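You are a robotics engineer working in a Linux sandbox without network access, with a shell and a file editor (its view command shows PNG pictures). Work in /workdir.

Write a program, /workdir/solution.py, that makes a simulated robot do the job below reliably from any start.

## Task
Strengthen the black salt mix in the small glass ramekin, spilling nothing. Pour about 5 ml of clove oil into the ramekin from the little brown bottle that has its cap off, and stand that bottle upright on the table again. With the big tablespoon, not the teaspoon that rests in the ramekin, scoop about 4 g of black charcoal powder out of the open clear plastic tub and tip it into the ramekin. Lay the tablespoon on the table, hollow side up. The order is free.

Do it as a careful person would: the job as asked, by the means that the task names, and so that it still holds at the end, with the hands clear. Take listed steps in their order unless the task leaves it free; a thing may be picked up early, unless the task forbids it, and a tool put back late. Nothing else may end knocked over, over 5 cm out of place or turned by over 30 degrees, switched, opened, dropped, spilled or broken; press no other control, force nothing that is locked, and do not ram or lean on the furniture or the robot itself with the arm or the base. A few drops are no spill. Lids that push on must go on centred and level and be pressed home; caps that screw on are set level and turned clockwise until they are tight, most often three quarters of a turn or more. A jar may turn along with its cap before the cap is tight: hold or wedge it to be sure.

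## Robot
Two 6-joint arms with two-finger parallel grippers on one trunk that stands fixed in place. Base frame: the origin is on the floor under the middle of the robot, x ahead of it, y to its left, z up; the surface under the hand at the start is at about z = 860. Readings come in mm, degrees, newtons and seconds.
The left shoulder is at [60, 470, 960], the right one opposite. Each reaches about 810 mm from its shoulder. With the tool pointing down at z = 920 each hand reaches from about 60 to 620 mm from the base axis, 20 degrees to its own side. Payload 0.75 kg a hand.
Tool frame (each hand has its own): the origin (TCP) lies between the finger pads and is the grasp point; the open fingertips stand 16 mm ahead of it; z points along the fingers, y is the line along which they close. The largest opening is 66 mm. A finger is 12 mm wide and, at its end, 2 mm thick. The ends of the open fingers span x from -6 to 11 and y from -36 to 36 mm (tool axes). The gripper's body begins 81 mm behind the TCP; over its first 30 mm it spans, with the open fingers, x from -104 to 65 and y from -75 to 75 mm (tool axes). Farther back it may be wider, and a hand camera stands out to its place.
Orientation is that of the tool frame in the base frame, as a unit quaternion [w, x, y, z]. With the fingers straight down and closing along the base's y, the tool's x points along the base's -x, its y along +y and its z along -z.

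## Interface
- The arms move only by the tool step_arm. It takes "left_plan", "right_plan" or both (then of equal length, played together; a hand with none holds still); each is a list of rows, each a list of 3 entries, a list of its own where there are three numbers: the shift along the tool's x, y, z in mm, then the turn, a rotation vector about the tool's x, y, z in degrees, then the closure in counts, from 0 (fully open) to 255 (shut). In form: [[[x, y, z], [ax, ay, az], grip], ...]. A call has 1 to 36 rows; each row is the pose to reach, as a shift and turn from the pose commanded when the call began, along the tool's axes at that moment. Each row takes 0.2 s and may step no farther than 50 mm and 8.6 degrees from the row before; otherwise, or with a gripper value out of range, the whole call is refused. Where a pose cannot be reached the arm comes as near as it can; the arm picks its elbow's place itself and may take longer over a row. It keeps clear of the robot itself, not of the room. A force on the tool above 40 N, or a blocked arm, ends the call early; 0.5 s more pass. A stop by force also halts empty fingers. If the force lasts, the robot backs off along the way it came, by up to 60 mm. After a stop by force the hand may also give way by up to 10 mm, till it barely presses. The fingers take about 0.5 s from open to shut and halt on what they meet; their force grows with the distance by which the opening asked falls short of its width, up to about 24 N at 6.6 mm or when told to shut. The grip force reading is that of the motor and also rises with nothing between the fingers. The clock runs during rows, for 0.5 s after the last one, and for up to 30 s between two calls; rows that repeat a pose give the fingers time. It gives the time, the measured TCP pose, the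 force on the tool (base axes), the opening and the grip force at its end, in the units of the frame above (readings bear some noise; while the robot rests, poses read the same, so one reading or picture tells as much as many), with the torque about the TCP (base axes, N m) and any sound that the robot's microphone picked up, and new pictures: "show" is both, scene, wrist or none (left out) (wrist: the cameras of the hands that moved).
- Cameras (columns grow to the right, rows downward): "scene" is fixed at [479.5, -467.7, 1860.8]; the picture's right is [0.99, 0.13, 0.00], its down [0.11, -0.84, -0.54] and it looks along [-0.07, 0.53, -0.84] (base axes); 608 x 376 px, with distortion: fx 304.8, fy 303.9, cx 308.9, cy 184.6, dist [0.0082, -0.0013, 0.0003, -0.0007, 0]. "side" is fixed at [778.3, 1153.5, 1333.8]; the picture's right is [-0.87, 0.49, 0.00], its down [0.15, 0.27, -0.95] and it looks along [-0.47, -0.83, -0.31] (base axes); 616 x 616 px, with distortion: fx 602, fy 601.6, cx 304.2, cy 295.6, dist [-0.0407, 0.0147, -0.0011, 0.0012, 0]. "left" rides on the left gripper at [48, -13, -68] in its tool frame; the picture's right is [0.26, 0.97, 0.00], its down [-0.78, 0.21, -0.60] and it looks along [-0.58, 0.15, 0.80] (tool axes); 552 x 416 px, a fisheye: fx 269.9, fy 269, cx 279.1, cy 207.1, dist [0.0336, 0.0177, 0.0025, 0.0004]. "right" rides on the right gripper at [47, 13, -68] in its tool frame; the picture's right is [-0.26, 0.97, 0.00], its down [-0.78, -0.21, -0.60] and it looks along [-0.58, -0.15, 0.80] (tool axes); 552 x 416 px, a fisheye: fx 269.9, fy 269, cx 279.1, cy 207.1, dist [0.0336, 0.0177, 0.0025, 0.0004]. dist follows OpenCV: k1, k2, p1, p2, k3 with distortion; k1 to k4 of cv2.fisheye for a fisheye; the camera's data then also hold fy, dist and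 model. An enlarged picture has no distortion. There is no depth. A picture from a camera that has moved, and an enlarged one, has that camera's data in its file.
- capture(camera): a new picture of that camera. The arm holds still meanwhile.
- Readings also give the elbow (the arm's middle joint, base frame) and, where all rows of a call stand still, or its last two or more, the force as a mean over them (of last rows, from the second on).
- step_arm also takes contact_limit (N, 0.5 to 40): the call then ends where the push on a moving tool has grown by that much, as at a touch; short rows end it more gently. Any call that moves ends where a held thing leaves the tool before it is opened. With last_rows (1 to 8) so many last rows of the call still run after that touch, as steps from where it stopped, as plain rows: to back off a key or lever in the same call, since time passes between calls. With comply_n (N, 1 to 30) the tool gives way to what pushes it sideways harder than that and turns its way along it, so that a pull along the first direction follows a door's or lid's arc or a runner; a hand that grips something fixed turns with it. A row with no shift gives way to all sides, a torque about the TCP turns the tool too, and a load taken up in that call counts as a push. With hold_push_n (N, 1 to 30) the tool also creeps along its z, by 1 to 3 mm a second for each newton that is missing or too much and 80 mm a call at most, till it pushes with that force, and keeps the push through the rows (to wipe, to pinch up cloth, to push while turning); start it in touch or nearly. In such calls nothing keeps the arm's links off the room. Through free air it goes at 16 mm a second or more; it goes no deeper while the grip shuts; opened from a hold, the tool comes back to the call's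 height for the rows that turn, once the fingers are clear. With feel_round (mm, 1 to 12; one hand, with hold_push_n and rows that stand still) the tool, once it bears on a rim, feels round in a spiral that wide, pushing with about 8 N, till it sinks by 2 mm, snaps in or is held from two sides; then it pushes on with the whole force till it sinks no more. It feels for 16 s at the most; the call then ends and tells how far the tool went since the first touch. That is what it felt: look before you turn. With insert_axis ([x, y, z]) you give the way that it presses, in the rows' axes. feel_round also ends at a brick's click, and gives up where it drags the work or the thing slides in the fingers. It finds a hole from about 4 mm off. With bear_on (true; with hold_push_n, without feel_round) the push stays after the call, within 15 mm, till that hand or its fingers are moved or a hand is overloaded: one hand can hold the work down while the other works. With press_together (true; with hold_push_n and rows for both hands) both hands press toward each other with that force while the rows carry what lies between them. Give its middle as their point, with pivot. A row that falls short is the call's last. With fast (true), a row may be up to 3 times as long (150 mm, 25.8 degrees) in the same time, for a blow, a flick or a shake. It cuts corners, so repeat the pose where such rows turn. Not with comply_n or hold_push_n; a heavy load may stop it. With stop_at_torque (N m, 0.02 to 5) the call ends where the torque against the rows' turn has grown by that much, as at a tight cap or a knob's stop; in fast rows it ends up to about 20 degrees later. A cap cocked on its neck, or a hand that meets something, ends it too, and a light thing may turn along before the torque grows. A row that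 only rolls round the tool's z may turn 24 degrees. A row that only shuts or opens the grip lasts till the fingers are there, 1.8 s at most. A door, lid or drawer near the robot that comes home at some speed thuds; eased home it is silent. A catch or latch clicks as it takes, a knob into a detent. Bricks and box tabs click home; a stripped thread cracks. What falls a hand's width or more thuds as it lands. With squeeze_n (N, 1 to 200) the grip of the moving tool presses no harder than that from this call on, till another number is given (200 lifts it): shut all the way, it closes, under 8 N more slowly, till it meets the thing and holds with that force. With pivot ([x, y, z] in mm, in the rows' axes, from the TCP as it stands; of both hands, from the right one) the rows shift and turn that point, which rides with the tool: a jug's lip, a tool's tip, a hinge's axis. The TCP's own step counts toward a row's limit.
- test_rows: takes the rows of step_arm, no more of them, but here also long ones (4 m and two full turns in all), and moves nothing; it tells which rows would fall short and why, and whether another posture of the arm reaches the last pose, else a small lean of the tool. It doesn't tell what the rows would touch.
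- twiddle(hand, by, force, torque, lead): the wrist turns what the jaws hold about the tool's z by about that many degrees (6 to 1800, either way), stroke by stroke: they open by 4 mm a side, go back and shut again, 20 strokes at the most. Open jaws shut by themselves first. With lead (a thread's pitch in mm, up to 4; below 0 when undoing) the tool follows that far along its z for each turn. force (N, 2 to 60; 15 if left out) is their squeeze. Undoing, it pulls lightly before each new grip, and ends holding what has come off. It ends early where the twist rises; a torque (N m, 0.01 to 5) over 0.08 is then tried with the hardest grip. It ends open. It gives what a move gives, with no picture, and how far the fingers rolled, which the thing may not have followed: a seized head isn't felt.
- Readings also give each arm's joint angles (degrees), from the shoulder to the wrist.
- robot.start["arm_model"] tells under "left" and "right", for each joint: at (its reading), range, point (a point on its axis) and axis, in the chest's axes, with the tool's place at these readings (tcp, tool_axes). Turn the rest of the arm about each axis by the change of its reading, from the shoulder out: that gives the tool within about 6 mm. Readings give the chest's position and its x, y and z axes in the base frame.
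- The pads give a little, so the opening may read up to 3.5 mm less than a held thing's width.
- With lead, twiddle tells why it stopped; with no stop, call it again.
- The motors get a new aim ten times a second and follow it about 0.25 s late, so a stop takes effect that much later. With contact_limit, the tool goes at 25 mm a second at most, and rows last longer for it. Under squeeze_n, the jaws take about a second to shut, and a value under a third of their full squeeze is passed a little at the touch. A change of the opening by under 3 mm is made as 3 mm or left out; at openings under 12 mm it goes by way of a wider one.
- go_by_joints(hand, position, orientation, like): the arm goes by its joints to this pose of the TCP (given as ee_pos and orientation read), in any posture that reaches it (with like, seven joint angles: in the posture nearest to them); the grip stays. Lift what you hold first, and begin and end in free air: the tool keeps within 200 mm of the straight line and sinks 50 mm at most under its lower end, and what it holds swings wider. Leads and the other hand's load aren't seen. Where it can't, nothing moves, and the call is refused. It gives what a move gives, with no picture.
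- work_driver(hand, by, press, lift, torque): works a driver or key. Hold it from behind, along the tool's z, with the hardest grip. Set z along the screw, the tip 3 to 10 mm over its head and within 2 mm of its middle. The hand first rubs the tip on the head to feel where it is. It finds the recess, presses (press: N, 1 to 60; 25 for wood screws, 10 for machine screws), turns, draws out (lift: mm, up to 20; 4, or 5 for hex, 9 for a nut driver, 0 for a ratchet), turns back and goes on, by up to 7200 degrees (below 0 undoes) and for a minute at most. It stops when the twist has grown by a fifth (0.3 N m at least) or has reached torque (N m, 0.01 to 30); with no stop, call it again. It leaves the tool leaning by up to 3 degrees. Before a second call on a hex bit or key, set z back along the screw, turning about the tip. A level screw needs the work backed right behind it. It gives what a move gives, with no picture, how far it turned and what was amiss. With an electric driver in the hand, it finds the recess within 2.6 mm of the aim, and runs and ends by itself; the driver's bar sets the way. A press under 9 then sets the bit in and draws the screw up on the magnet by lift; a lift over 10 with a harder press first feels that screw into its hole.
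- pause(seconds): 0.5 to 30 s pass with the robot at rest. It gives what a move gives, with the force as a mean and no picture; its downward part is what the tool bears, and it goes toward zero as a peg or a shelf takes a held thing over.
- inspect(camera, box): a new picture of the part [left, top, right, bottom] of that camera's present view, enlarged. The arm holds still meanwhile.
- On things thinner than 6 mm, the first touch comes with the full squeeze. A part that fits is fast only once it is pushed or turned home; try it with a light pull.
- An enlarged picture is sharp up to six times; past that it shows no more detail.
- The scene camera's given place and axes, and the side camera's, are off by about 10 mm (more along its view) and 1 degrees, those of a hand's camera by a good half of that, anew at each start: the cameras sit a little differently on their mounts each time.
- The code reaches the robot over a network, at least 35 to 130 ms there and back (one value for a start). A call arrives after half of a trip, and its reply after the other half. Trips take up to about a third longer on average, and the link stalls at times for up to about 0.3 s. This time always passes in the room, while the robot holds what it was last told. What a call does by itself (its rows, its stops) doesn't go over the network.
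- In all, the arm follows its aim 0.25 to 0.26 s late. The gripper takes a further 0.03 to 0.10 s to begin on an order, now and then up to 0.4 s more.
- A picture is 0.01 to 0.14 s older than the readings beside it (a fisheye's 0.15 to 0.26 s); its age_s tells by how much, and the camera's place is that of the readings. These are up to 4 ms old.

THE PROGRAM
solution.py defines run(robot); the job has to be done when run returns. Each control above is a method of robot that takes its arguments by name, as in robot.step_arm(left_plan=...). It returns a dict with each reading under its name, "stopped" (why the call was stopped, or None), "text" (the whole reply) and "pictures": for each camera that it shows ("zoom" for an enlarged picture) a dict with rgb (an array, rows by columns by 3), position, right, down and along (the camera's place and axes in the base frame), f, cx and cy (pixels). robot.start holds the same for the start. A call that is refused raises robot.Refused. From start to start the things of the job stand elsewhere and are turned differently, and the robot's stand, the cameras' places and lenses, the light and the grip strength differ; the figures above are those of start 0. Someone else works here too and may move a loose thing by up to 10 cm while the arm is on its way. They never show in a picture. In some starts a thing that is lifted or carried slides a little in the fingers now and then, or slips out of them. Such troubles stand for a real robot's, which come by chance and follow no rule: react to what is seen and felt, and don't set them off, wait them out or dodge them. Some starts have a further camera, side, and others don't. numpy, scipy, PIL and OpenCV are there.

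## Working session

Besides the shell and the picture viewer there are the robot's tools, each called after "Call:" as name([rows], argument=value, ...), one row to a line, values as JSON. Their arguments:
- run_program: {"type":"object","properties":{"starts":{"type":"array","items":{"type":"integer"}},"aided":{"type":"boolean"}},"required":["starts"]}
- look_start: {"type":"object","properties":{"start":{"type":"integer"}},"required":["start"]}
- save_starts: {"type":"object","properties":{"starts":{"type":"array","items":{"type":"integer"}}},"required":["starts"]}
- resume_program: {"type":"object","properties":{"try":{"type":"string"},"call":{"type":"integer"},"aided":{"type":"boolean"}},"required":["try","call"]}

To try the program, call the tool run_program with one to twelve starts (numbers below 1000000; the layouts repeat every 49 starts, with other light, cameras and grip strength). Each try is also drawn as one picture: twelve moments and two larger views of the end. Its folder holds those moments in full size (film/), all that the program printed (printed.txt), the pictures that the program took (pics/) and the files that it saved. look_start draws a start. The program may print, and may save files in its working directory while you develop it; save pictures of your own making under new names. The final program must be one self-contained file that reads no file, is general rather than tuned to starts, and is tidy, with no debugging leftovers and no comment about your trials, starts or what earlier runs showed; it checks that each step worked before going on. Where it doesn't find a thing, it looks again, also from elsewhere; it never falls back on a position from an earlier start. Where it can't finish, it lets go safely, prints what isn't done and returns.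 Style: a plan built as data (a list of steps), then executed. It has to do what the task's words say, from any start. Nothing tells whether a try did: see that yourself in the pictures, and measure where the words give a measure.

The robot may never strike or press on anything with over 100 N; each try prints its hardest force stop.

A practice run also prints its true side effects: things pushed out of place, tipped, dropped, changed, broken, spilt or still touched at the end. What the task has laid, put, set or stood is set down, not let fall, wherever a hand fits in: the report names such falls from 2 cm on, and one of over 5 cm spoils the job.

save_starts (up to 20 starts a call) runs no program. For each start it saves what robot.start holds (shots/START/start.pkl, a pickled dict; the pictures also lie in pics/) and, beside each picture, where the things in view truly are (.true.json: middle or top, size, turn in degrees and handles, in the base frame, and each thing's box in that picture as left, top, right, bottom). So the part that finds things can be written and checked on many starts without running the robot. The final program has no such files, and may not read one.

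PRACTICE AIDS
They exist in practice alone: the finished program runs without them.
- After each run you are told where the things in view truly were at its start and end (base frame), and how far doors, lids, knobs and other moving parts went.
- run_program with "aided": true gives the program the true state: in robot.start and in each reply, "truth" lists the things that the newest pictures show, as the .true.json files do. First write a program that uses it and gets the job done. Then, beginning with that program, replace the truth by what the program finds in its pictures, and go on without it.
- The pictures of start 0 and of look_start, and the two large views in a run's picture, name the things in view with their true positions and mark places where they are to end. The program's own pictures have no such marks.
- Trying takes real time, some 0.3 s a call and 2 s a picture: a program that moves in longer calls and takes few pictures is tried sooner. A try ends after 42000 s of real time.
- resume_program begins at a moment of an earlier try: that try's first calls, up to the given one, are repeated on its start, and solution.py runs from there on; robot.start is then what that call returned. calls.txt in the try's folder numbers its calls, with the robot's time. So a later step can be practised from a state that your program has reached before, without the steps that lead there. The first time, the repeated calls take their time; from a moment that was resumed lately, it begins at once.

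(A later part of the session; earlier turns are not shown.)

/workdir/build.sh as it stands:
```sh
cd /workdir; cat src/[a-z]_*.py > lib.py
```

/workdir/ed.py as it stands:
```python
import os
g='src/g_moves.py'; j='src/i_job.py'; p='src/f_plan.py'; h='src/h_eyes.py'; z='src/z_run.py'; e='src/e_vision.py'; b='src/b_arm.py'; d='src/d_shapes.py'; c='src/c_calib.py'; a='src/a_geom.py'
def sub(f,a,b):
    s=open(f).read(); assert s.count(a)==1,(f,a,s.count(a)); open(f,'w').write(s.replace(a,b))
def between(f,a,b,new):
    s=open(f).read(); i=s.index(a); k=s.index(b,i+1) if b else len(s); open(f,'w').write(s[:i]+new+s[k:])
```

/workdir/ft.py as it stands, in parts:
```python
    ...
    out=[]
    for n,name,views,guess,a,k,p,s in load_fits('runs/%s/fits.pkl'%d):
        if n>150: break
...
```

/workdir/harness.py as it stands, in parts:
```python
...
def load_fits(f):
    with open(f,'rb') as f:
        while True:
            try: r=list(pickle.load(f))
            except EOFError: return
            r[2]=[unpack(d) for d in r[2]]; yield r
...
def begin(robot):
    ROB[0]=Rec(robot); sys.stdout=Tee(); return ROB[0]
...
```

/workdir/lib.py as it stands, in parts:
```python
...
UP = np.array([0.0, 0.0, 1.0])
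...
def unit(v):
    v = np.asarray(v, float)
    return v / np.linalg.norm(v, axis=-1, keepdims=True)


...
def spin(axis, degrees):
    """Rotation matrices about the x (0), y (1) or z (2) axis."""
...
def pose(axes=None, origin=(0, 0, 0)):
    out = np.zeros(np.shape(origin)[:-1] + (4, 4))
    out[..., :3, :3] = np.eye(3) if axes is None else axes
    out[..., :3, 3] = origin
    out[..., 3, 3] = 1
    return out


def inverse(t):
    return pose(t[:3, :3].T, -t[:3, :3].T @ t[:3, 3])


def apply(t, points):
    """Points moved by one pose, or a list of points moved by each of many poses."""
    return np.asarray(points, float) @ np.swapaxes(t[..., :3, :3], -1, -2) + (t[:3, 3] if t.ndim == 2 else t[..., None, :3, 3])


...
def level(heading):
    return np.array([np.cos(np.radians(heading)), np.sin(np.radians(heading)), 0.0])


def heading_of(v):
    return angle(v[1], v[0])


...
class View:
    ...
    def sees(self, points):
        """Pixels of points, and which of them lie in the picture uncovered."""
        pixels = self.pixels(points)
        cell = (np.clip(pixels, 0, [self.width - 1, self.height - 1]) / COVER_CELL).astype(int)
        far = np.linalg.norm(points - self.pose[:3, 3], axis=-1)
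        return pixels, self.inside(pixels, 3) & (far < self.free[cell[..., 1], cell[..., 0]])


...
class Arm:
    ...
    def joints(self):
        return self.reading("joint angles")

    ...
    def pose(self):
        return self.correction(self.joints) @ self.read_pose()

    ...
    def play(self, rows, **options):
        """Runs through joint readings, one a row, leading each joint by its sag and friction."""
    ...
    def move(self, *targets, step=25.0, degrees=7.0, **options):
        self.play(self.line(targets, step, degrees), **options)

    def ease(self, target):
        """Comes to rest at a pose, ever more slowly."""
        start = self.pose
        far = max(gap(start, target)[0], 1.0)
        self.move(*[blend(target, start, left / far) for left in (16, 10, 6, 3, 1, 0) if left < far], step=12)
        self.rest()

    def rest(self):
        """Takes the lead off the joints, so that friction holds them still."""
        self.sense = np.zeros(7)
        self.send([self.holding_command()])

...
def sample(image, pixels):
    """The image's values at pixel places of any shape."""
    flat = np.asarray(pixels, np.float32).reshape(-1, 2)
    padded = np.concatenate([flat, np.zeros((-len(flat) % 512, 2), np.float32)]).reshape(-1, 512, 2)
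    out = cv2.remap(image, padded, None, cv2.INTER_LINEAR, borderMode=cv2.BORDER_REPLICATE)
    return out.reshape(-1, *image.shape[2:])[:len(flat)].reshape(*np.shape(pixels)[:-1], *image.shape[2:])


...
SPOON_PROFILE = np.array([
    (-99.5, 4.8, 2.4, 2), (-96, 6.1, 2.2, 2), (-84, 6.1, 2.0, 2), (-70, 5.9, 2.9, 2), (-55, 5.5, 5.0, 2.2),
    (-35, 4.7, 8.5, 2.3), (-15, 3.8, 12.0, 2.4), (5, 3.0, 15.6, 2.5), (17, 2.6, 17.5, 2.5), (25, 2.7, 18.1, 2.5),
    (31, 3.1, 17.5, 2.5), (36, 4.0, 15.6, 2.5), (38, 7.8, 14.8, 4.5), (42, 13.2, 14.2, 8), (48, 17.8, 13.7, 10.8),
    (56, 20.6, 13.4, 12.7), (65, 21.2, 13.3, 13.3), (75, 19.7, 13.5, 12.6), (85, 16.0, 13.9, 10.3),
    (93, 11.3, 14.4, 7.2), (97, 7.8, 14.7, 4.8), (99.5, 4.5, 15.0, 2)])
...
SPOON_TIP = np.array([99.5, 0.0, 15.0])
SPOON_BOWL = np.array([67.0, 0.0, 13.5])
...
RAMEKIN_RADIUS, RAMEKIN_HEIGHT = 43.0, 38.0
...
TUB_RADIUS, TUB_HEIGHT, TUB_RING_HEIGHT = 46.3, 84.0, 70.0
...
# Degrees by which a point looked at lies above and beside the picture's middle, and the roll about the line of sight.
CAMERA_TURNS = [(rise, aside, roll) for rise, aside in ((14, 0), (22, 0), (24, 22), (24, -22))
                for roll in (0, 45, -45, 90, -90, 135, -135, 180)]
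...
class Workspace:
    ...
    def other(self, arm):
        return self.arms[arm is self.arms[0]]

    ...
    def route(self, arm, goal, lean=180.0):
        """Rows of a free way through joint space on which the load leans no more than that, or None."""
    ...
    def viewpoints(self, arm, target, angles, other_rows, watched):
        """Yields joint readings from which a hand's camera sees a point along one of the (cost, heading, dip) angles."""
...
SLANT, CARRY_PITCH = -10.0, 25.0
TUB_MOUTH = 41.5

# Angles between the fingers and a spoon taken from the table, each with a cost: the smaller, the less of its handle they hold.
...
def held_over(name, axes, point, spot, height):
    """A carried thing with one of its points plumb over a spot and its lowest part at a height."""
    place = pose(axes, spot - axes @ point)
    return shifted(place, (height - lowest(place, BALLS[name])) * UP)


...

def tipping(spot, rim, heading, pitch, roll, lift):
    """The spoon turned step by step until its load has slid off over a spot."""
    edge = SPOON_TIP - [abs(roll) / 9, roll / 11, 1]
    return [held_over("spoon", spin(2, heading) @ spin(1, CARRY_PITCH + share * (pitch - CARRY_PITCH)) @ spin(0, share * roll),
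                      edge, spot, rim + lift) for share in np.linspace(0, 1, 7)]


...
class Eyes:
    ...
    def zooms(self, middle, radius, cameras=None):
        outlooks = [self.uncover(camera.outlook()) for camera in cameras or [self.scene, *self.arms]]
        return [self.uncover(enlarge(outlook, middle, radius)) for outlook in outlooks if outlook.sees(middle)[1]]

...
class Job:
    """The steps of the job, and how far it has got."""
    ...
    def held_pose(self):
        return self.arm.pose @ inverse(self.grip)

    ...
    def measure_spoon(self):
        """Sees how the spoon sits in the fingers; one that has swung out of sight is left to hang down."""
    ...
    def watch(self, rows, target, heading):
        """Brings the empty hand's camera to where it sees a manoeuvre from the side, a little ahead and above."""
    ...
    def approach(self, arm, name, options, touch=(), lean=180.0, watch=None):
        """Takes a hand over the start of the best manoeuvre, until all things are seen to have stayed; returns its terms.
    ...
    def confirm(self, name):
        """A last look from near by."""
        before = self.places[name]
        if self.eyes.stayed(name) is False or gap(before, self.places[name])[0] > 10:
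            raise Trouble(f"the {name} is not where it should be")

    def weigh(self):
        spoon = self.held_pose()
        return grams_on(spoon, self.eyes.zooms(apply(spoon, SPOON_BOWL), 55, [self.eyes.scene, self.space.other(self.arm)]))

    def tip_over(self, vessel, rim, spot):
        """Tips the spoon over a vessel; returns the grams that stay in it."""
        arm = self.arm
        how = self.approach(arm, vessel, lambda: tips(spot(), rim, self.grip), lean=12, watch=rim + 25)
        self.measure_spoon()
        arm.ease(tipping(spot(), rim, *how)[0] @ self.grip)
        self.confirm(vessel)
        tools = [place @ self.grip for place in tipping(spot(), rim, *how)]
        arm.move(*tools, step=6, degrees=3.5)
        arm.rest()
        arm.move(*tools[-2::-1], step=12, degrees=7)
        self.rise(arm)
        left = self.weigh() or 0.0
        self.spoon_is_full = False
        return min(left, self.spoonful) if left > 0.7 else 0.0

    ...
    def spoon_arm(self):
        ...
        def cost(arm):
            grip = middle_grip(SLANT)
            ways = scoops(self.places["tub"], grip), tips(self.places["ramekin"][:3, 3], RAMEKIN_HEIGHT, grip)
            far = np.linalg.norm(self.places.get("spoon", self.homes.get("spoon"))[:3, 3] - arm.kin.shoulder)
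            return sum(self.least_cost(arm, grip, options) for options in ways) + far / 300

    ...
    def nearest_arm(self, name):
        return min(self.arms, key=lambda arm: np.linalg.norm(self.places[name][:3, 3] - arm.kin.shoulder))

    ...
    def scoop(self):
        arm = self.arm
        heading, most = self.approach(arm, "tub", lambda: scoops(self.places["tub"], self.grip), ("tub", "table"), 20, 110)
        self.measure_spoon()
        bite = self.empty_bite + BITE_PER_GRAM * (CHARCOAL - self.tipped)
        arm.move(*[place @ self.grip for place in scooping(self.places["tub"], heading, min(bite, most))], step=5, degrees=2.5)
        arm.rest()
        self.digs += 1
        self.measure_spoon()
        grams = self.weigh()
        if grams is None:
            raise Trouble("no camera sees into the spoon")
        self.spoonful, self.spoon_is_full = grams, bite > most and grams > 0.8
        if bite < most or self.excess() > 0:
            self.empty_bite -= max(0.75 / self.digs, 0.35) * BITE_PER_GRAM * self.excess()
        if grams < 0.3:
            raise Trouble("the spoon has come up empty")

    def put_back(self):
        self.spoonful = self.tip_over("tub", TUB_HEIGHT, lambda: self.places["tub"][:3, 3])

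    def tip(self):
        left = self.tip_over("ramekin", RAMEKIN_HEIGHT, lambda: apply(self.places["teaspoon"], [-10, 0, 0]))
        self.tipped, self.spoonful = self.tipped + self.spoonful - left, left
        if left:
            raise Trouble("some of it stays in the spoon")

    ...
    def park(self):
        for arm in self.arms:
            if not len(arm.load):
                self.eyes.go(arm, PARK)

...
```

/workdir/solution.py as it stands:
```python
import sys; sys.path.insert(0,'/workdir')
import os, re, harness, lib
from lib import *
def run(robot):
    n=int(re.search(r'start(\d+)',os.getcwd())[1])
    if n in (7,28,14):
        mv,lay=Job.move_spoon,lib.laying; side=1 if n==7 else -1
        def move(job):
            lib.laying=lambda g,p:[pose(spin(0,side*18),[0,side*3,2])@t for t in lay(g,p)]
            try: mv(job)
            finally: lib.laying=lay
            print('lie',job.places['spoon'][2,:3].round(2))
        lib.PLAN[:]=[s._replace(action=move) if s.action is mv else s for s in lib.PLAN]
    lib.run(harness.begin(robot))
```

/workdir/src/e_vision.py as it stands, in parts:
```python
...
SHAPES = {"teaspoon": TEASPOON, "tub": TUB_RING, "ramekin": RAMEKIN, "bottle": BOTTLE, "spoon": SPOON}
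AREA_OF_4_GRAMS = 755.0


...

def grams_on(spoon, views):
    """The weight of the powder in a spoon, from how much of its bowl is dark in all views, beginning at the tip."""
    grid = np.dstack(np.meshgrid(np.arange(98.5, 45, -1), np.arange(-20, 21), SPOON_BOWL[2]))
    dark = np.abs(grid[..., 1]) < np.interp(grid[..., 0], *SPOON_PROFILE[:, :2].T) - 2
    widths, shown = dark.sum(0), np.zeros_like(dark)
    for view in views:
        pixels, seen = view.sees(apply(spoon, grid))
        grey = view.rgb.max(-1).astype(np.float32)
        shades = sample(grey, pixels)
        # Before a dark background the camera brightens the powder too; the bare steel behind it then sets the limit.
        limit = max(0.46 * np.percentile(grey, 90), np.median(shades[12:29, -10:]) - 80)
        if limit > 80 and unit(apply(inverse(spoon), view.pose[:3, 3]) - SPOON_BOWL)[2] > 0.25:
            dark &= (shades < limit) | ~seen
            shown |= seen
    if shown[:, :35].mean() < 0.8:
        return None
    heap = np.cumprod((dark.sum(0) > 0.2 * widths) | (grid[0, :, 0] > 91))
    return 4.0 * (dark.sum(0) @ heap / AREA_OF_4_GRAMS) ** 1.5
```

View /tmp/m.jpg

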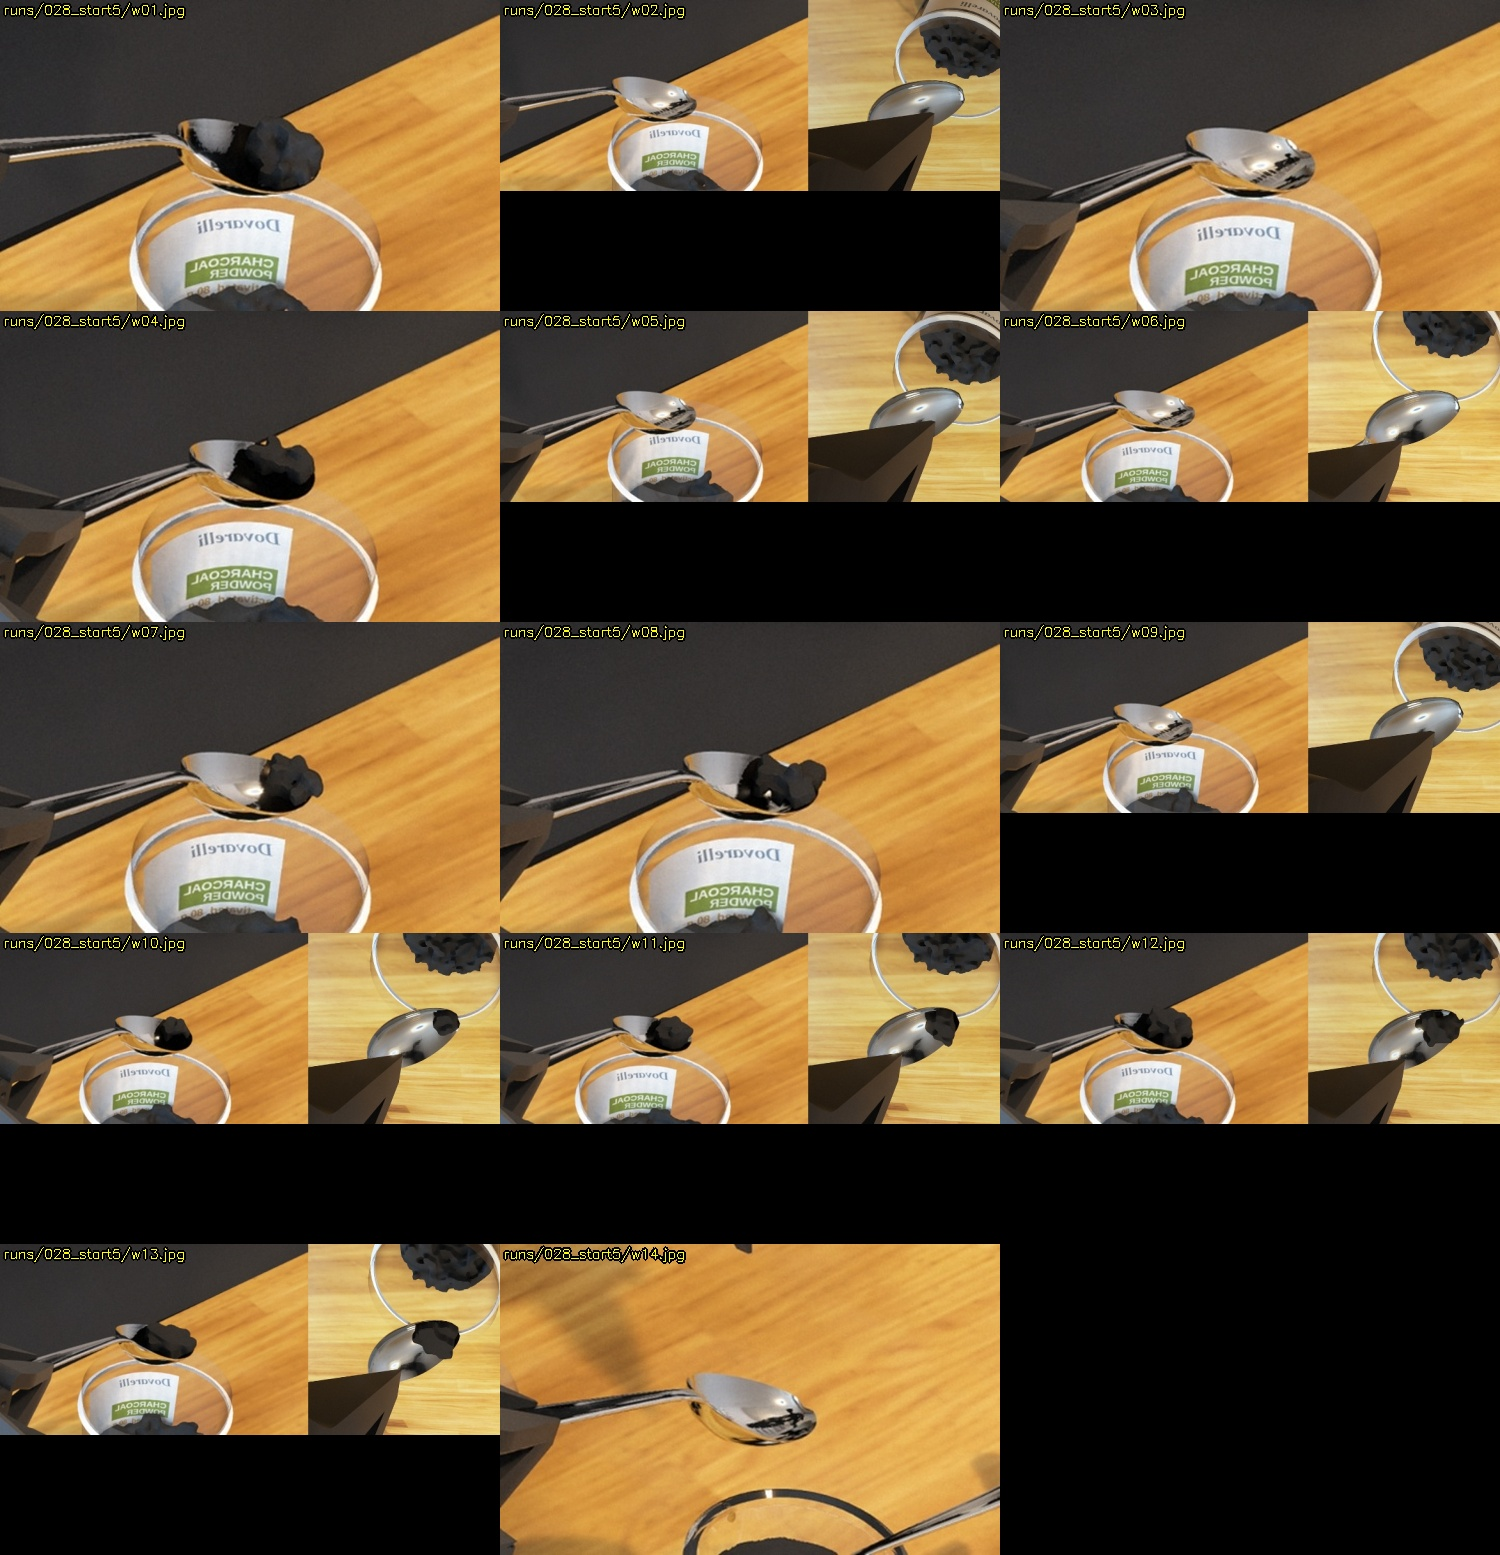

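```bash
cd /workdir; export OMP_NUM_THREADS=1; cat > e5.py <<'E'
from ed import *
between(e,"def grams_on(",None,'''def grams_on(spoon, views):
    """The weight of the powder in a spoon, from how much of its bowl is dark in all views; None if they cannot tell."""
    grid = np.dstack(np.meshgrid(np.arange(98.5, 45, -1), np.arange(-20, 21), SPOON_BOWL[2]))
    dark = np.abs(grid[..., 1]) < np.interp(grid[..., 0], *SPOON_PROFILE[:, :2].T) - 2
    widths, shown = dark.sum(0), np.zeros_like(dark)
    for view in views:
        ahead, _, above = unit(apply(inverse(spoon), view.pose[:3, 3]) - SPOON_BOWL)
        pixels, seen = view.sees(apply(spoon, grid))
        grey = view.rgb.max(-1).astype(np.float32)
        shades = sample(grey, pixels)
        # Before a dark background the camera brightens the powder too; the bare steel behind it then sets the limit.
        limit = max(0.46 * np.percentile(grey, 90), np.median(shades[12:29, -10:]) - 80)
        if limit > 80 and above > 0.25:
            dark &= (shades < limit) | ~seen
            # From the handle's side the heap's mirror image makes it look larger.
            shown |= seen & (ahead > -0.3)
    heap = np.cumprod((dark.sum(0) > 0.2 * widths) | (grid[0, :, 0] > 91))
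    grams = 4.0 * (dark.sum(0) @ heap / AREA_OF_4_GRAMS) ** 1.5
    return grams if grams < TRACE or shown[:, :35].mean() > 0.85 else None
''')
sub(e,"AREA_OF_4_GRAMS = 755.0\n","AREA_OF_4_GRAMS, TRACE = 755.0, 0.5\n")
between(j,"    def weigh(self):","    def tip_over",'''    def weigh(self):
        """The grams in the spoon, or None; the other hand comes round if no camera sees into the bowl."""
        spoon, cameras = self.held_pose(), [self.eyes.scene, self.space.other(self.arm)]
        bowl = apply(spoon, SPOON_BOWL)
        grams = grams_on(spoon, self.eyes.zooms(bowl, 55, cameras))
        if grams is not None:
            return grams
        self.watched = None
        self.watch(self.arm.joints[None], bowl, heading_of(spoon[:3, 0]))
        return grams_on(spoon, self.eyes.zooms(bowl, 55, cameras))

''')
sub(j,"if left > 0.7 else","if left > TRACE else")
sub(j,"if grams < 0.3:","if grams < TRACE:")
sub(j,'("tub", "table"), 20, 110)','("tub", "table"), 20, 128)')
sub(p,"((14, 0), (22, 0), (24, 22), (24, -22))","((17, 0), (23, 0), (24, 22), (24, -22))")
E
tail -5 src/e_vision.py | head -2; python e5.py; sh build.sh
python - <<'E'
import harness,glob
from harness import *
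ims=[]
for d in sorted(glob.glob('runs/028_*')):
    last=None
    for r in load_fits(d+'/fits.pkl'):
        if r[1]=='ramekin': last=r
    v=last[2][0]; c=v.width//2; h=v.height//2; im=(255*(v.rgb[:,c-h:c+h,::-1]/255.)**0.6).astype('u1'); im=cv2.resize(im,(330,330)); cv2.putText(im,d[9:],(2,14),0,0.5,(0,255,0)); ims.append(im)
cv2.imwrite('/tmp/m.jpg',np.vstack([np.hstack(ims[i:i+4]) for i in (0,4,8)]))
E
```

```text
            shown |= seen
    if shown[:, :35].mean() < 0.8:
```

View /tmp/m.jpg

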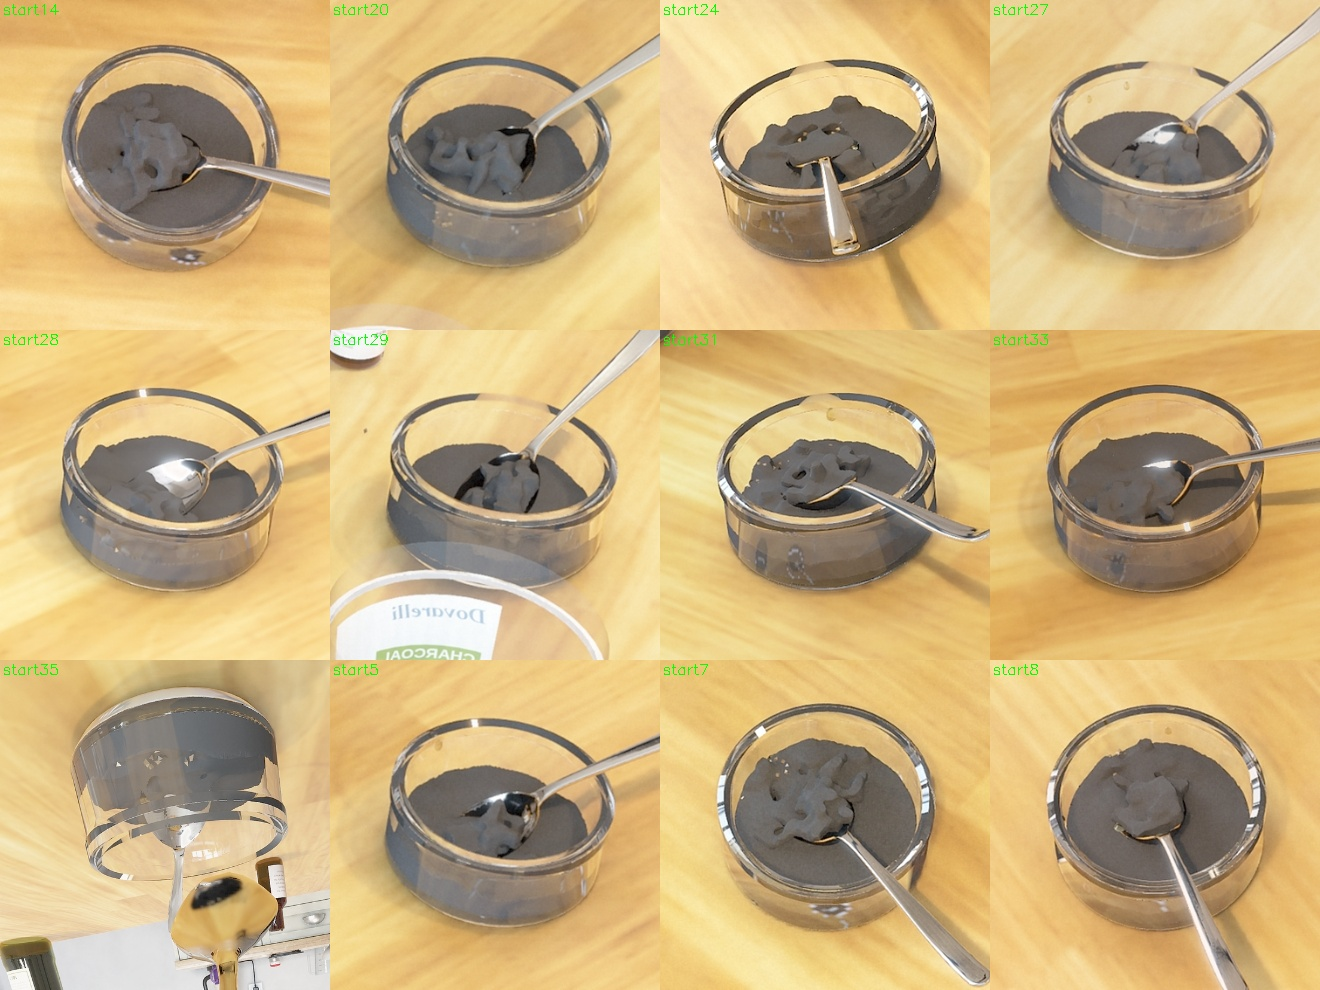

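```bash
cd /workdir; export OMP_NUM_THREADS=1; cp -r src src_028; cat > e6.py <<'E'
from ed import *
between(g,"def tipping(",None,'''def tipping(vessel, rim, heading, pitch, roll, lift, spot):
    """The spoon turned step by step until its load has slid off over a spot in a vessel."""
    edge = SPOON_TIP + [-abs(roll) / 8, -roll / 11, abs(roll) / 35]
    return [held_over("spoon", spin(2, heading) @ spin(1, CARRY_PITCH + share * (pitch - CARRY_PITCH)) @ spin(0, share * roll),
                      edge, apply(vessel, spot), rim + lift) for share in np.linspace(0, 1, 7)]


def tips(vessel, rim, spots, grip):
    """Ways to tip the spoon over one of the (cost, spot) choices; the powder scatters along the spoon, and must miss the rim."""
    ends = [(pitch, side * roll) for pitch, roll in ((25, 125), (45, 115), (65, 105)) for side in (-1, 1)] + [(100, 0)]
    ways = []
    for heading, (pitch, roll), lift in itertools.product(range(-150, 151, 10), ends, (8, 18)):
        tools = np.array(tipping(vessel, rim, heading, pitch, roll, lift, np.zeros(3))) @ grip
        for cost, spot in spots:
            aside = vessel[:3, :3] @ spot
            if max(np.linalg.norm(aside + along * level(heading)) for along in (-SCATTER, SCATTER)) < 33:
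                ways.append((cost + lift / 12 + pitch / 80, (heading, pitch, roll, lift, spot), pose(None, aside) @ tools))
    return ways
''')
sub(g,"TUB_MOUTH = 41.5\n","""TUB_MOUTH, SCATTER = 41.5, 18.0

# Where powder may fall, each spot with a cost; in the ramekin it belongs on the salt beside the teaspoon.
TUB_SPOTS = [(0.0, (0, 0, 0))]
SALT_SPOTS = [(cost, (x, side * y, 0)) for cost, x, y in ((0.0, 13, 17), (0.0, 7, 21), (0.4, 0, 23)) for side in (-1, 1)]
SALT_SPOTS += [(2.0, (-14, 0, 0))]
""")
between(j,"    def tip_over(","        arm.move(*tools, step=6",'''    def tip_over(self, vessel, frame, rim, spots):
        """Tips the spoon over a vessel, at a spot given in the frame of a named thing; returns the grams that stay in it."""
        arm = self.arm
        how = self.approach(arm, vessel, lambda: tips(self.places[frame], rim, spots, self.grip), lean=12, watch=rim + 25)
        self.measure_spoon()
        arm.ease(tipping(self.places[frame], rim, *how)[0] @ self.grip)
        self.confirm(vessel)
        tools = [place @ self.grip for place in tipping(self.places[frame], rim, *how)]
''')
sub(j,'tips(self.places["ramekin"][:3, 3], RAMEKIN_HEIGHT, grip)','tips(self.places["teaspoon"], RAMEKIN_HEIGHT, SALT_SPOTS, grip)')
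sub(j,'self.tip_over("tub", TUB_HEIGHT, lambda: self.places["tub"][:3, 3])','self.tip_over("tub", "tub", TUB_HEIGHT, TUB_SPOTS)')
sub(j,'self.tip_over("ramekin", RAMEKIN_HEIGHT, lambda: apply(self.places["teaspoon"], [-10, 0, 0]))','self.tip_over("ramekin", "teaspoon", RAMEKIN_HEIGHT, SALT_SPOTS)')
E
python e6.py; sh build.sh
cat > wrap2.py <<'E'
import sys; sys.path.insert(0,'/workdir')
import harness, lib
from lib import *
def run(robot):
    fin=Job.finish
    def finish(job):
        fin(job)
        t=apply(job.places['ramekin'],20*UP); arm=job.nearest_arm('ramekin'); o=job.space.other(arm)
        for goal in itertools.islice(job.space.viewpoints(arm,t,[(k,h,d) for h in range(0,360,30) for k,d in enumerate((88,75))],o.joints[None],o.joints),5):
            way=job.space.route(arm,goal)
            if way: arm.play(way); arm.rest(); break
        g=np.dstack(np.meshgrid(np.arange(-60,60,.375),np.arange(60,-60,-.375),18.)); ims=[]
        for v in job.eyes.zooms(t,75,[arm]):
            px,_=v.sees(apply(job.places['teaspoon'],g)); cv2.imwrite('end.jpg',(255*(cv2.remap(v.rgb,px[...,0].astype('f4'),px[...,1].astype('f4'),1)[...,::-1]/255.)**.6).astype('u1'))
        job.park()
    Job.finish=finish
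    lib.run(harness.begin(robot))
E
cp wrap2.py solution.py; python sim.py $(seq 0 35) 2>&1 | sed 's/ L[-0-9,]* L[-0-9,]* L([-0-9,]*)//' | awk '{n=NF; print}' | grep -o "^[0-9]* \|[LR][-0-9]*,[0-9]*,[-0-9]*,[0-9]*,([^)]*)\|cpu.*\|Could.*\|Not.*" | tr '\n' ' '
```

```text
0  R30,25,-125,8,(13, 17, 0) cpu 12 1  R20,25,-125,8,(13, 17, 0) cpu 7 2  R130,25,125,8,(13, -17, 0) cpu 7 3  R130,25,125,8,(13, -17, 0) cpu 7 4  R20,25,-125,8,(13, 17, 0) cpu 7 5  R90,25,125,8,(7, -21, 0) cpu 7 6  R110,25,125,8,(7, -21, 0) cpu 7 7  R20,25,-125,8,(13, 17, 0) cpu 11 8  R20,25,-125,8,(13, 17, 0) cpu 6 9  R20,25,-125,8,(13, 17, 0) cpu 7 10  R20,25,-125,8,(13, 17, 0) cpu 11 11  L30,25,125,8,(13, 17, 0) cpu 11 12  R80,25,125,8,(7, -21, 0) cpu 7 13  R90,25,125,8,(13, -17, 0) cpu 11 14  R20,25,-125,8,(13, 17, 0) cpu 11 15  R90,25,125,8,(7, -21, 0) cpu 7 16  R20,25,-125,8,(13, 17, 0) cpu 11 17  R30,25,-125,8,(13, 17, 0) cpu 6 18  R20,25,-125,8,(13, 17, 0) cpu 6 19  R30,25,-125,8,(13, 17, 0) cpu 11 20  R30,25,-125,8,(13, 17, 0) cpu 6 21  R30,25,-125,8,(13, 17, 0) cpu 7 22  R30,25,-125,8,(13, 17, 0) cpu 6 23  R80,25,125,8,(7, -21, 0) cpu 6 24  R20,25,-125,8,(13, 17, 0) cpu 7 25  L-50,25,-125,8,(13, -17, 0) cpu 11 26  R20,25,-125,8,(13, 17, 0) cpu 7 27  R80,45,115,8,(7, -21, 0) cpu 7 28  R40,25,-125,18,(13, 17, 0) cpu 11 29  R80,25,125,8,(7, -21, 0) cpu 11 30  R100,25,125,8,(7, -21, 0) cpu 6 31  R20,25,-125,8,(13, 17, 0) cpu 7 32  R110,25,125,8,(7, -21, 0) cpu 7 33  R80,25,125,8,(7, -21, 0) cpu 7 34  R80,25,125,8,(7, -21, 0) cpu 7 35  R90,25,125,8,(7, -21, 0) cpu 11 
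```

Call:
run_program(starts=[49,51,54,55,60,62,74,76,77,65,70,83])

```text
start 49: the program ran to its end; ended at 408 s after 311 calls; force stops 0; side effects: none; picture: runs/029_start49/film.png
truly, at the start (base frame, mm): clove oil bottle middle [541.0, 445.0, 890.0], turned -84.0 degrees; glass ramekin middle [500.0, 171.0, 879.0], turned -90.0 degrees; oak table top [712.0, -236.0, 860.0], turned -89.0 degrees; tablespoon middle [579.0, -240.0, 869.0], turned -91.0 degrees; charcoal tub middle [413.0, 19.0, 902.0], turned 37.0 degrees; teaspoon middle [512.0, 207.0, 897.0], turned -106.0 degrees
truly, at the end (base frame, mm): clove oil bottle middle [540.0, 445.0, 890.0], turned -85.0 degrees; glass ramekin middle [500.0, 171.0, 879.0], turned -90.0 degrees; oak table top [712.0, -236.0, 860.0], turned -89.0 degrees; tablespoon middle [550.0, -243.0, 869.0], turned -40.0 degrees; charcoal tub middle [411.0, 18.0, 902.0], turned 37.0 degrees; teaspoon middle [513.0, 208.0, 897.0], turned -106.0 degrees
truly, parts that move: cauldron handle turns from 0 (shut) to 207 (open) degrees: -0 at the start, -0 to -0 on the way, -0 at the end
Done, with about 3.5 g of charcoal.

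start 51: the program ran to its end; ended at 383 s after 350 calls; force stops 0; side effects: oil clove tipped; spilled 9 ml or g; oil clove is still touched; oil clove was dropped, not set down; something was spilt; picture: runs/029_start51/film.png
truly, at the start (base frame, mm): clove oil bottle middle [228.0, 107.0, 890.0], turned -34.0 degrees; glass ramekin middle [283.0, 0.0, 879.0], turned -90.0 degrees; oak table top [662.0, -286.0, 860.0], turned -89.0 degrees; tablespoon middle [309.0, -287.0, 869.0], turned 170.0 degrees; charcoal tub middle [376.0, -127.0, 902.0], turned -124.0 degrees; teaspoon middle [295.0, 36.0, 897.0], turned -106.0 degrees; cauldron handle middle [705.0, -388.0, 993.0], turned to -0.0 degrees (shut 0.0, open 207.0); salt drum lid middle [746.0, -186.0, 996.0], turned -102.0 degrees; cauldron lid middle [746.0, -425.0, 1040.0], turned -78.0 degrees
truly, at the end (base frame, mm): clove oil bottle middle [188.0, 79.0, 860.0], turned -108.0 degrees; glass ramekin middle [283.0, 0.0, 879.0], turned -90.0 degrees; tablespoon middle [322.0, -279.0, 869.0], turned 121.0 degrees; charcoal tub middle [376.0, -127.0, 902.0], turned -124.0 degrees
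truly, parts that move: cauldron handle turns from 0 (shut) to 207 (open) degrees: -0 at the start, -0 to -0 on the way, -0 at the end; grinder head turns from 0 (shut) to 360 (open) degrees: 0 at the start, 0 to 0 on the way, 0 at the end
Could not take the open bottle: the left arm stopped: stopped in row 9 (left hand): the held thing left the tool; the commanded pose is now the measured one
Could not take the open bottle: the left arm has no free way there
Could not take the open bottle: the left arm has no free way there
Could not take the open bottle: the left arm has no free way there
Could not take the open bottle: the left arm has no free way there
Could not take the open bottle: the left arm has no free way there
Could not take the tablespoon: the right arm stopped: stopped in row 6 (right hand): the held thing left the tool; the commanded pose is now the measured one
Not done: pouring the clove oil; standing the bottle on the table

start 54: the program ran to its end; ended at 423 s after 323 calls; force stops 0; side effects: none; picture: runs/029_start54/film.png
truly, at the start (base frame, mm): clove oil bottle middle [451.0, 366.0, 890.0], turned 22.0 degrees; glass ramekin middle [450.0, 226.0, 879.0], turned -90.0 degrees; oak table top [662.0, -236.0, 860.0], turned -89.0 degrees; tablespoon middle [538.0, -172.0, 869.0], turned 99.0 degrees; charcoal tub middle [330.0, 127.0, 902.0], turned -108.0 degrees; teaspoon middle [462.0, 262.0, 897.0], turned -106.0 degrees; olive oil cap middle [755.0, 584.0, 1129.0], turned 30.0 degrees
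truly, at the end (base frame, mm): clove oil bottle middle [450.0, 365.0, 890.0], turned 21.0 degrees; glass ramekin middle [450.0, 226.0, 879.0], turned -90.0 degrees; oak table top [662.0, -236.0, 860.0], turned -89.0 degrees; tablespoon middle [516.0, -164.0, 869.0], turned 100.0 degrees; charcoal tub middle [330.0, 125.0, 902.0], turned -107.0 degrees; teaspoon middle [463.0, 262.0, 897.0], turned -106.0 degrees
truly, parts that move: cauldron handle turns from 0 (shut) to 207 (open) degrees: -0 at the start, -0 to -0 on the way, -0 at the end; grinder head turns from 0 (shut) to 360 (open) degrees: 0 at the start, 0 to 0 on the way, 0 at the end
Done, with about 3.5 g of charcoal.

start 55: the program ran to its end; ended at 450 s after 343 calls; force stops 0; side effects: none; picture: runs/029_start55/film.png
truly, at the start (base frame, mm): clove oil bottle middle [326.0, 324.0, 890.0], turned 22.0 degrees; glass ramekin middle [386.0, 50.0, 879.0], turned -90.0 degrees; oak table top [662.0, -236.0, 860.0], turned -89.0 degrees; tablespoon middle [485.0, -223.0, 869.0], turned 160.0 degrees; charcoal tub middle [294.0, -123.0, 902.0], turned 144.0 degrees; teaspoon middle [398.0, 86.0, 897.0], turned -106.0 degrees
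truly, at the end (base frame, mm): clove oil bottle middle [327.0, 324.0, 890.0], turned 14.0 degrees; glass ramekin middle [386.0, 50.0, 879.0], turned -90.0 degrees; oak table top [662.0, -236.0, 860.0], turned -89.0 degrees; tablespoon middle [476.0, -245.0, 869.0], turned 100.0 degrees; charcoal tub middle [296.0, -126.0, 902.0], turned 146.0 degrees
truly, parts that move: cauldron handle turns from 0 (shut) to 207 (open) degrees: -0 at the start, -0 to -0 on the way, -0 at the end; grinder head turns from 0 (shut) to 360 (open) degrees: 0 at the start, 0 to 0 on the way, 0 at the end
Done, with about 4.4 g of charcoal.

start 60: the program ran to its end; ended at 417 s after 332 calls; force stops 0; side effects: none; picture: runs/029_start60/film.png
truly, at the start (base frame, mm): clove oil bottle middle [652.0, 440.0, 890.0], turned 9.0 degrees; glass ramekin middle [550.0, 274.0, 879.0], turned -90.0 degrees; oak table top [762.0, -186.0, 860.0], turned -89.0 degrees; tablespoon middle [508.0, -163.0, 869.0], turned -8.0 degrees; charcoal tub middle [542.0, 3.0, 902.0], turned -23.0 degrees
truly, at the end (base frame, mm): clove oil bottle middle [651.0, 438.0, 890.0], turned 7.0 degrees; glass ramekin middle [550.0, 274.0, 879.0], turned -90.0 degrees; oak table top [762.0, -186.0, 860.0], turned -89.0 degrees; tablespoon middle [479.0, -119.0, 869.0], turned -42.0 degrees; charcoal tub middle [541.0, 4.0, 902.0], turned -23.0 degrees; teaspoon middle [563.0, 310.0, 897.0], turned -105.0 degrees
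truly, parts that move: cauldron handle turns from 0 (shut) to 207 (open) degrees: -0 at the start, -0 to -0 on the way, -0 at the end; grinder head turns from 0 (shut) to 360 (open) degrees: 0 at the start, 0 to 0 on the way, 0 at the end
Done, with about 3.7 g of charcoal.

start 62: the program ran to its end; ended at 879 s after 1078 calls; force stops 0; side effects: tablespoon tipped; something was spilt; picture: runs/029_start62/film.png
truly, at the start (base frame, mm): clove oil bottle middle [614.0, 172.0, 890.0], turned 132.0 degrees; glass ramekin middle [500.0, 129.0, 879.0], turned -90.0 degrees; oak table top [712.0, -286.0, 860.0], turned -89.0 degrees; tablespoon middle [526.0, -162.0, 869.0], turned 141.0 degrees; charcoal tub middle [523.0, 14.0, 902.0], turned 84.0 degrees; teaspoon middle [512.0, 165.0, 897.0], turned -106.0 degrees
truly, at the end (base frame, mm): clove oil bottle middle [614.0, 192.0, 890.0], turned 139.0 degrees; glass ramekin middle [500.0, 129.0, 879.0], turned -90.0 degrees; oak table top [712.0, -286.0, 860.0], turned -89.0 degrees; tablespoon middle [433.0, -59.0, 870.0], turned -60.0 degrees; charcoal tub middle [522.0, 12.0, 902.0], turned 82.0 degrees
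truly, parts that move: cauldron handle turns from 0 (shut) to 207 (open) degrees: -0 at the start, -0 to -0 on the way, -0 at the end; grinder head turns from 0 (shut) to 360 (open) degrees: 0 at the start, 0 to 0 on the way, 0 at the end
Could not take the tablespoon: the right arm cannot reach a pose on its way
Could not tip the charcoal into the ramekin: the spoon has rolled over in the fingers
Could not lay the tablespoon down to take it afresh: the right arm stopped: stopped in row 12 (right hand): the held thing left the tool; the commanded pose is now the measured one
Could not take the tablespoon: not to be found: spoon
Could not take the tablespoon: not to be found: spoon
Could not take the tablespoon: not to be found: spoon
Could not take the tablespoon: not to be found: spoon
Could not take the tablespoon: not to be found: spoon
Could not take the tablespoon: not to be found: spoon
Could not take the tablespoon: not to be found: spoon
Could not take the tablespoon: not to be found: spoon
Not done: scooping the charcoal; tipping the charcoal in; laying the tablespoon on the table

start 74: the program ran to its end; ended at 683 s after 513 calls; force stops 0; side effects: none; picture: runs/029_start74/film.png
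truly, at the start (base frame, mm): clove oil bottle middle [593.0, 327.0, 890.0], turned 64.0 degrees; glass ramekin middle [500.0, 248.0, 879.0], turned -90.0 degrees; oak table top [712.0, -136.0, 860.0], turned -89.0 degrees; tablespoon middle [405.0, -106.0, 869.0], turned -141.0 degrees; charcoal tub middle [636.0, 155.0, 902.0], turned 78.0 degrees
truly, at the end (base frame, mm): clove oil bottle middle [595.0, 322.0, 890.0], turned 64.0 degrees; glass ramekin middle [500.0, 248.0, 879.0], turned -90.0 degrees; oak table top [712.0, -136.0, 860.0], turned -89.0 degrees; tablespoon middle [399.0, -120.0, 869.0], turned -105.0 degrees; charcoal tub middle [636.0, 155.0, 902.0], turned 78.0 degrees; teaspoon middle [513.0, 284.0, 897.0], turned -105.0 degrees
truly, parts that move: cauldron handle turns from 0 (shut) to 207 (open) degrees: -0 at the start, -0 to -0 on the way, -0 at the end; grinder head turns from 0 (shut) to 360 (open) degrees: 0 at the start, 0 to 0 on the way, 0 at the end
Done, with about 3.6 g of charcoal.

start 76: the program ran to its end; ended at 368 s after 290 calls; force stops 0; side effects: none; picture: runs/029_start76/film.png
truly, at the start (base frame, mm): clove oil bottle middle [555.0, 310.0, 890.0], turned -156.0 degrees; glass ramekin middle [550.0, 54.0, 879.0], turned -90.0 degrees; oak table top [762.0, -286.0, 860.0], turned -89.0 degrees; tablespoon middle [512.0, -375.0, 869.0], turned 86.0 degrees; charcoal tub middle [575.0, -200.0, 902.0], turned 71.0 degrees; teaspoon middle [562.0, 90.0, 897.0], turned -106.0 degrees
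truly, at the end (base frame, mm): clove oil bottle middle [558.0, 311.0, 890.0], turned -156.0 degrees; glass ramekin middle [550.0, 54.0, 879.0], turned -90.0 degrees; tablespoon middle [512.0, -374.0, 869.0], turned 87.0 degrees; charcoal tub middle [574.0, -202.0, 902.0], turned 71.0 degrees
truly, parts that move: cauldron handle turns from 0 (shut) to 207 (open) degrees: -0 at the start, -0 to -0 on the way, -0 at the end
Done, with about 4.3 g of charcoal.

start 77: the program ran to its end; ended at 445 s after 359 calls; force stops 0; side effects: something was spilt; picture: runs/029_start77/film.png
truly, at the start (base frame, mm): clove oil bottle middle [589.0, 349.0, 890.0], turned 106.0 degrees; glass ramekin middle [550.0, 217.0, 879.0], turned -90.0 degrees; oak table top [762.0, -186.0, 860.0], turned -89.0 degrees; tablespoon middle [465.0, -198.0, 869.0], turned 175.0 degrees; charcoal tub middle [496.0, 13.0, 902.0], turned 164.0 degrees
truly, at the end (base frame, mm): clove oil bottle middle [593.0, 349.0, 890.0], turned 77.0 degrees; glass ramekin middle [550.0, 217.0, 879.0], turned -90.0 degrees; oak table top [762.0, -186.0, 860.0], turned -89.0 degrees; tablespoon middle [439.0, -199.0, 869.0], turned 102.0 degrees; charcoal tub middle [494.0, 9.0, 902.0], turned 165.0 degrees
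truly, parts that move: cauldron handle turns from 0 (shut) to 207 (open) degrees: -0 at the start, -0 to -0 on the way, -0 at the end; grinder head turns from 0 (shut) to 360 (open) degrees: 0 at the start, 0 to 0 on the way, 0 at the end
Could not take the tablespoon: the spoon is not where it should be
Could not tip the charcoal into the ramekin: the right arm cannot reach a pose on its way
Done, with about 4.0 g of charcoal.

start 65: the program ran to its end; ended at 548 s after 445 calls; force stops 0; side effects: none; picture: runs/029_start65/film.png
truly, at the start (base frame, mm): clove oil bottle middle [504.0, 225.0, 890.0], turned -7.0 degrees; glass ramekin middle [550.0, -14.0, 879.0], turned -90.0 degrees; oak table top [762.0, -386.0, 860.0], turned -89.0 degrees; tablespoon middle [593.0, -375.0, 869.0], turned -120.0 degrees; charcoal tub middle [679.0, -178.0, 902.0], turned -66.0 degrees; teaspoon middle [562.0, 22.0, 897.0], turned -106.0 degrees
truly, at the end (base frame, mm): clove oil bottle middle [506.0, 225.0, 890.0], turned -7.0 degrees; glass ramekin middle [550.0, -14.0, 879.0], turned -90.0 degrees; oak table top [762.0, -386.0, 860.0], turned -89.0 degrees; tablespoon middle [604.0, -360.0, 869.0], turned -58.0 degrees; charcoal tub middle [676.0, -180.0, 902.0], turned -67.0 degrees
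truly, parts that move: cauldron handle turns from 0 (shut) to 207 (open) degrees: -0 at the start, -0 to -0 on the way, -0 at the end; grinder head turns from 0 (shut) to 360 (open) degrees: 0 at the start, 0 to 0 on the way, 0 at the end
Could not take the open bottle: the left arm stopped: stopped in row 9 (left hand): the held thing left the tool; the commanded pose is now the measured one
Done, with about 4.1 g of charcoal.

start 70: the program ran to its end; ended at 398 s after 337 calls; force stops 0; side effects: something was spilt; picture: runs/029_start70/film.png
truly, at the start (base frame, mm): clove oil bottle middle [596.0, 439.0, 890.0], turned 27.0 degrees; glass ramekin middle [450.0, 208.0, 879.0], turned -90.0 degrees; oak table top [662.0, -236.0, 860.0], turned -89.0 degrees; tablespoon middle [406.0, -83.0, 869.0], turned 20.0 degrees; charcoal tub middle [330.0, 55.0, 902.0], turned -90.0 degrees; teaspoon middle [462.0, 244.0, 897.0], turned -106.0 degrees
truly, at the end (base frame, mm): clove oil bottle middle [594.0, 441.0, 890.0], turned 24.0 degrees; glass ramekin middle [450.0, 208.0, 879.0], turned -90.0 degrees; oak table top [662.0, -236.0, 860.0], turned -89.0 degrees; tablespoon middle [408.0, -80.0, 869.0], turned 21.0 degrees; charcoal tub middle [327.0, 53.0, 902.0], turned -89.0 degrees; teaspoon middle [463.0, 244.0, 897.0], turned -106.0 degrees
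truly, parts that move: cauldron handle turns from 0 (shut) to 207 (open) degrees: -0 at the start, -0 to -0 on the way, -0 at the end; grinder head turns from 0 (shut) to 360 (open) degrees: 0 at the start, 0 to 0 on the way, 0 at the end
Could not take the open bottle: the bottle has slid down in the fingers
Done, with about 4.5 g of charcoal.

start 83: the program ran to its end; ended at 370 s after 291 calls; force stops 0; side effects: none; picture: runs/029_start83/film.png
truly, at the start (base frame, mm): clove oil bottle middle [613.0, 177.0, 890.0], turned 59.0 degrees; glass ramekin middle [527.0, 0.0, 879.0], turned -90.0 degrees; oak table top [712.0, -286.0, 860.0], turned -89.0 degrees; tablespoon middle [495.0, -364.0, 869.0], turned 31.0 degrees; charcoal tub middle [660.0, -189.0, 902.0], turned 121.0 degrees; teaspoon middle [539.0, 36.0, 897.0], turned -106.0 degrees
truly, at the end (base frame, mm): clove oil bottle middle [613.0, 177.0, 890.0], turned 59.0 degrees; glass ramekin middle [527.0, 0.0, 879.0], turned -90.0 degrees; oak table top [712.0, -286.0, 860.0], turned -89.0 degrees; tablespoon middle [481.0, -358.0, 869.0], turned 41.0 degrees; charcoal tub middle [660.0, -189.0, 902.0], turned 121.0 degrees
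truly, parts that move: cauldron handle turns from 0 (shut) to 207 (open) degrees: -0 at the start, -0 to -0 on the way, -0 at the end; grinder head turns from 0 (shut) to 360 (open) degrees: 0 at the start, 0 to 0 on the way, 0 at the end
Done, with about 3.5 g of charcoal.
```

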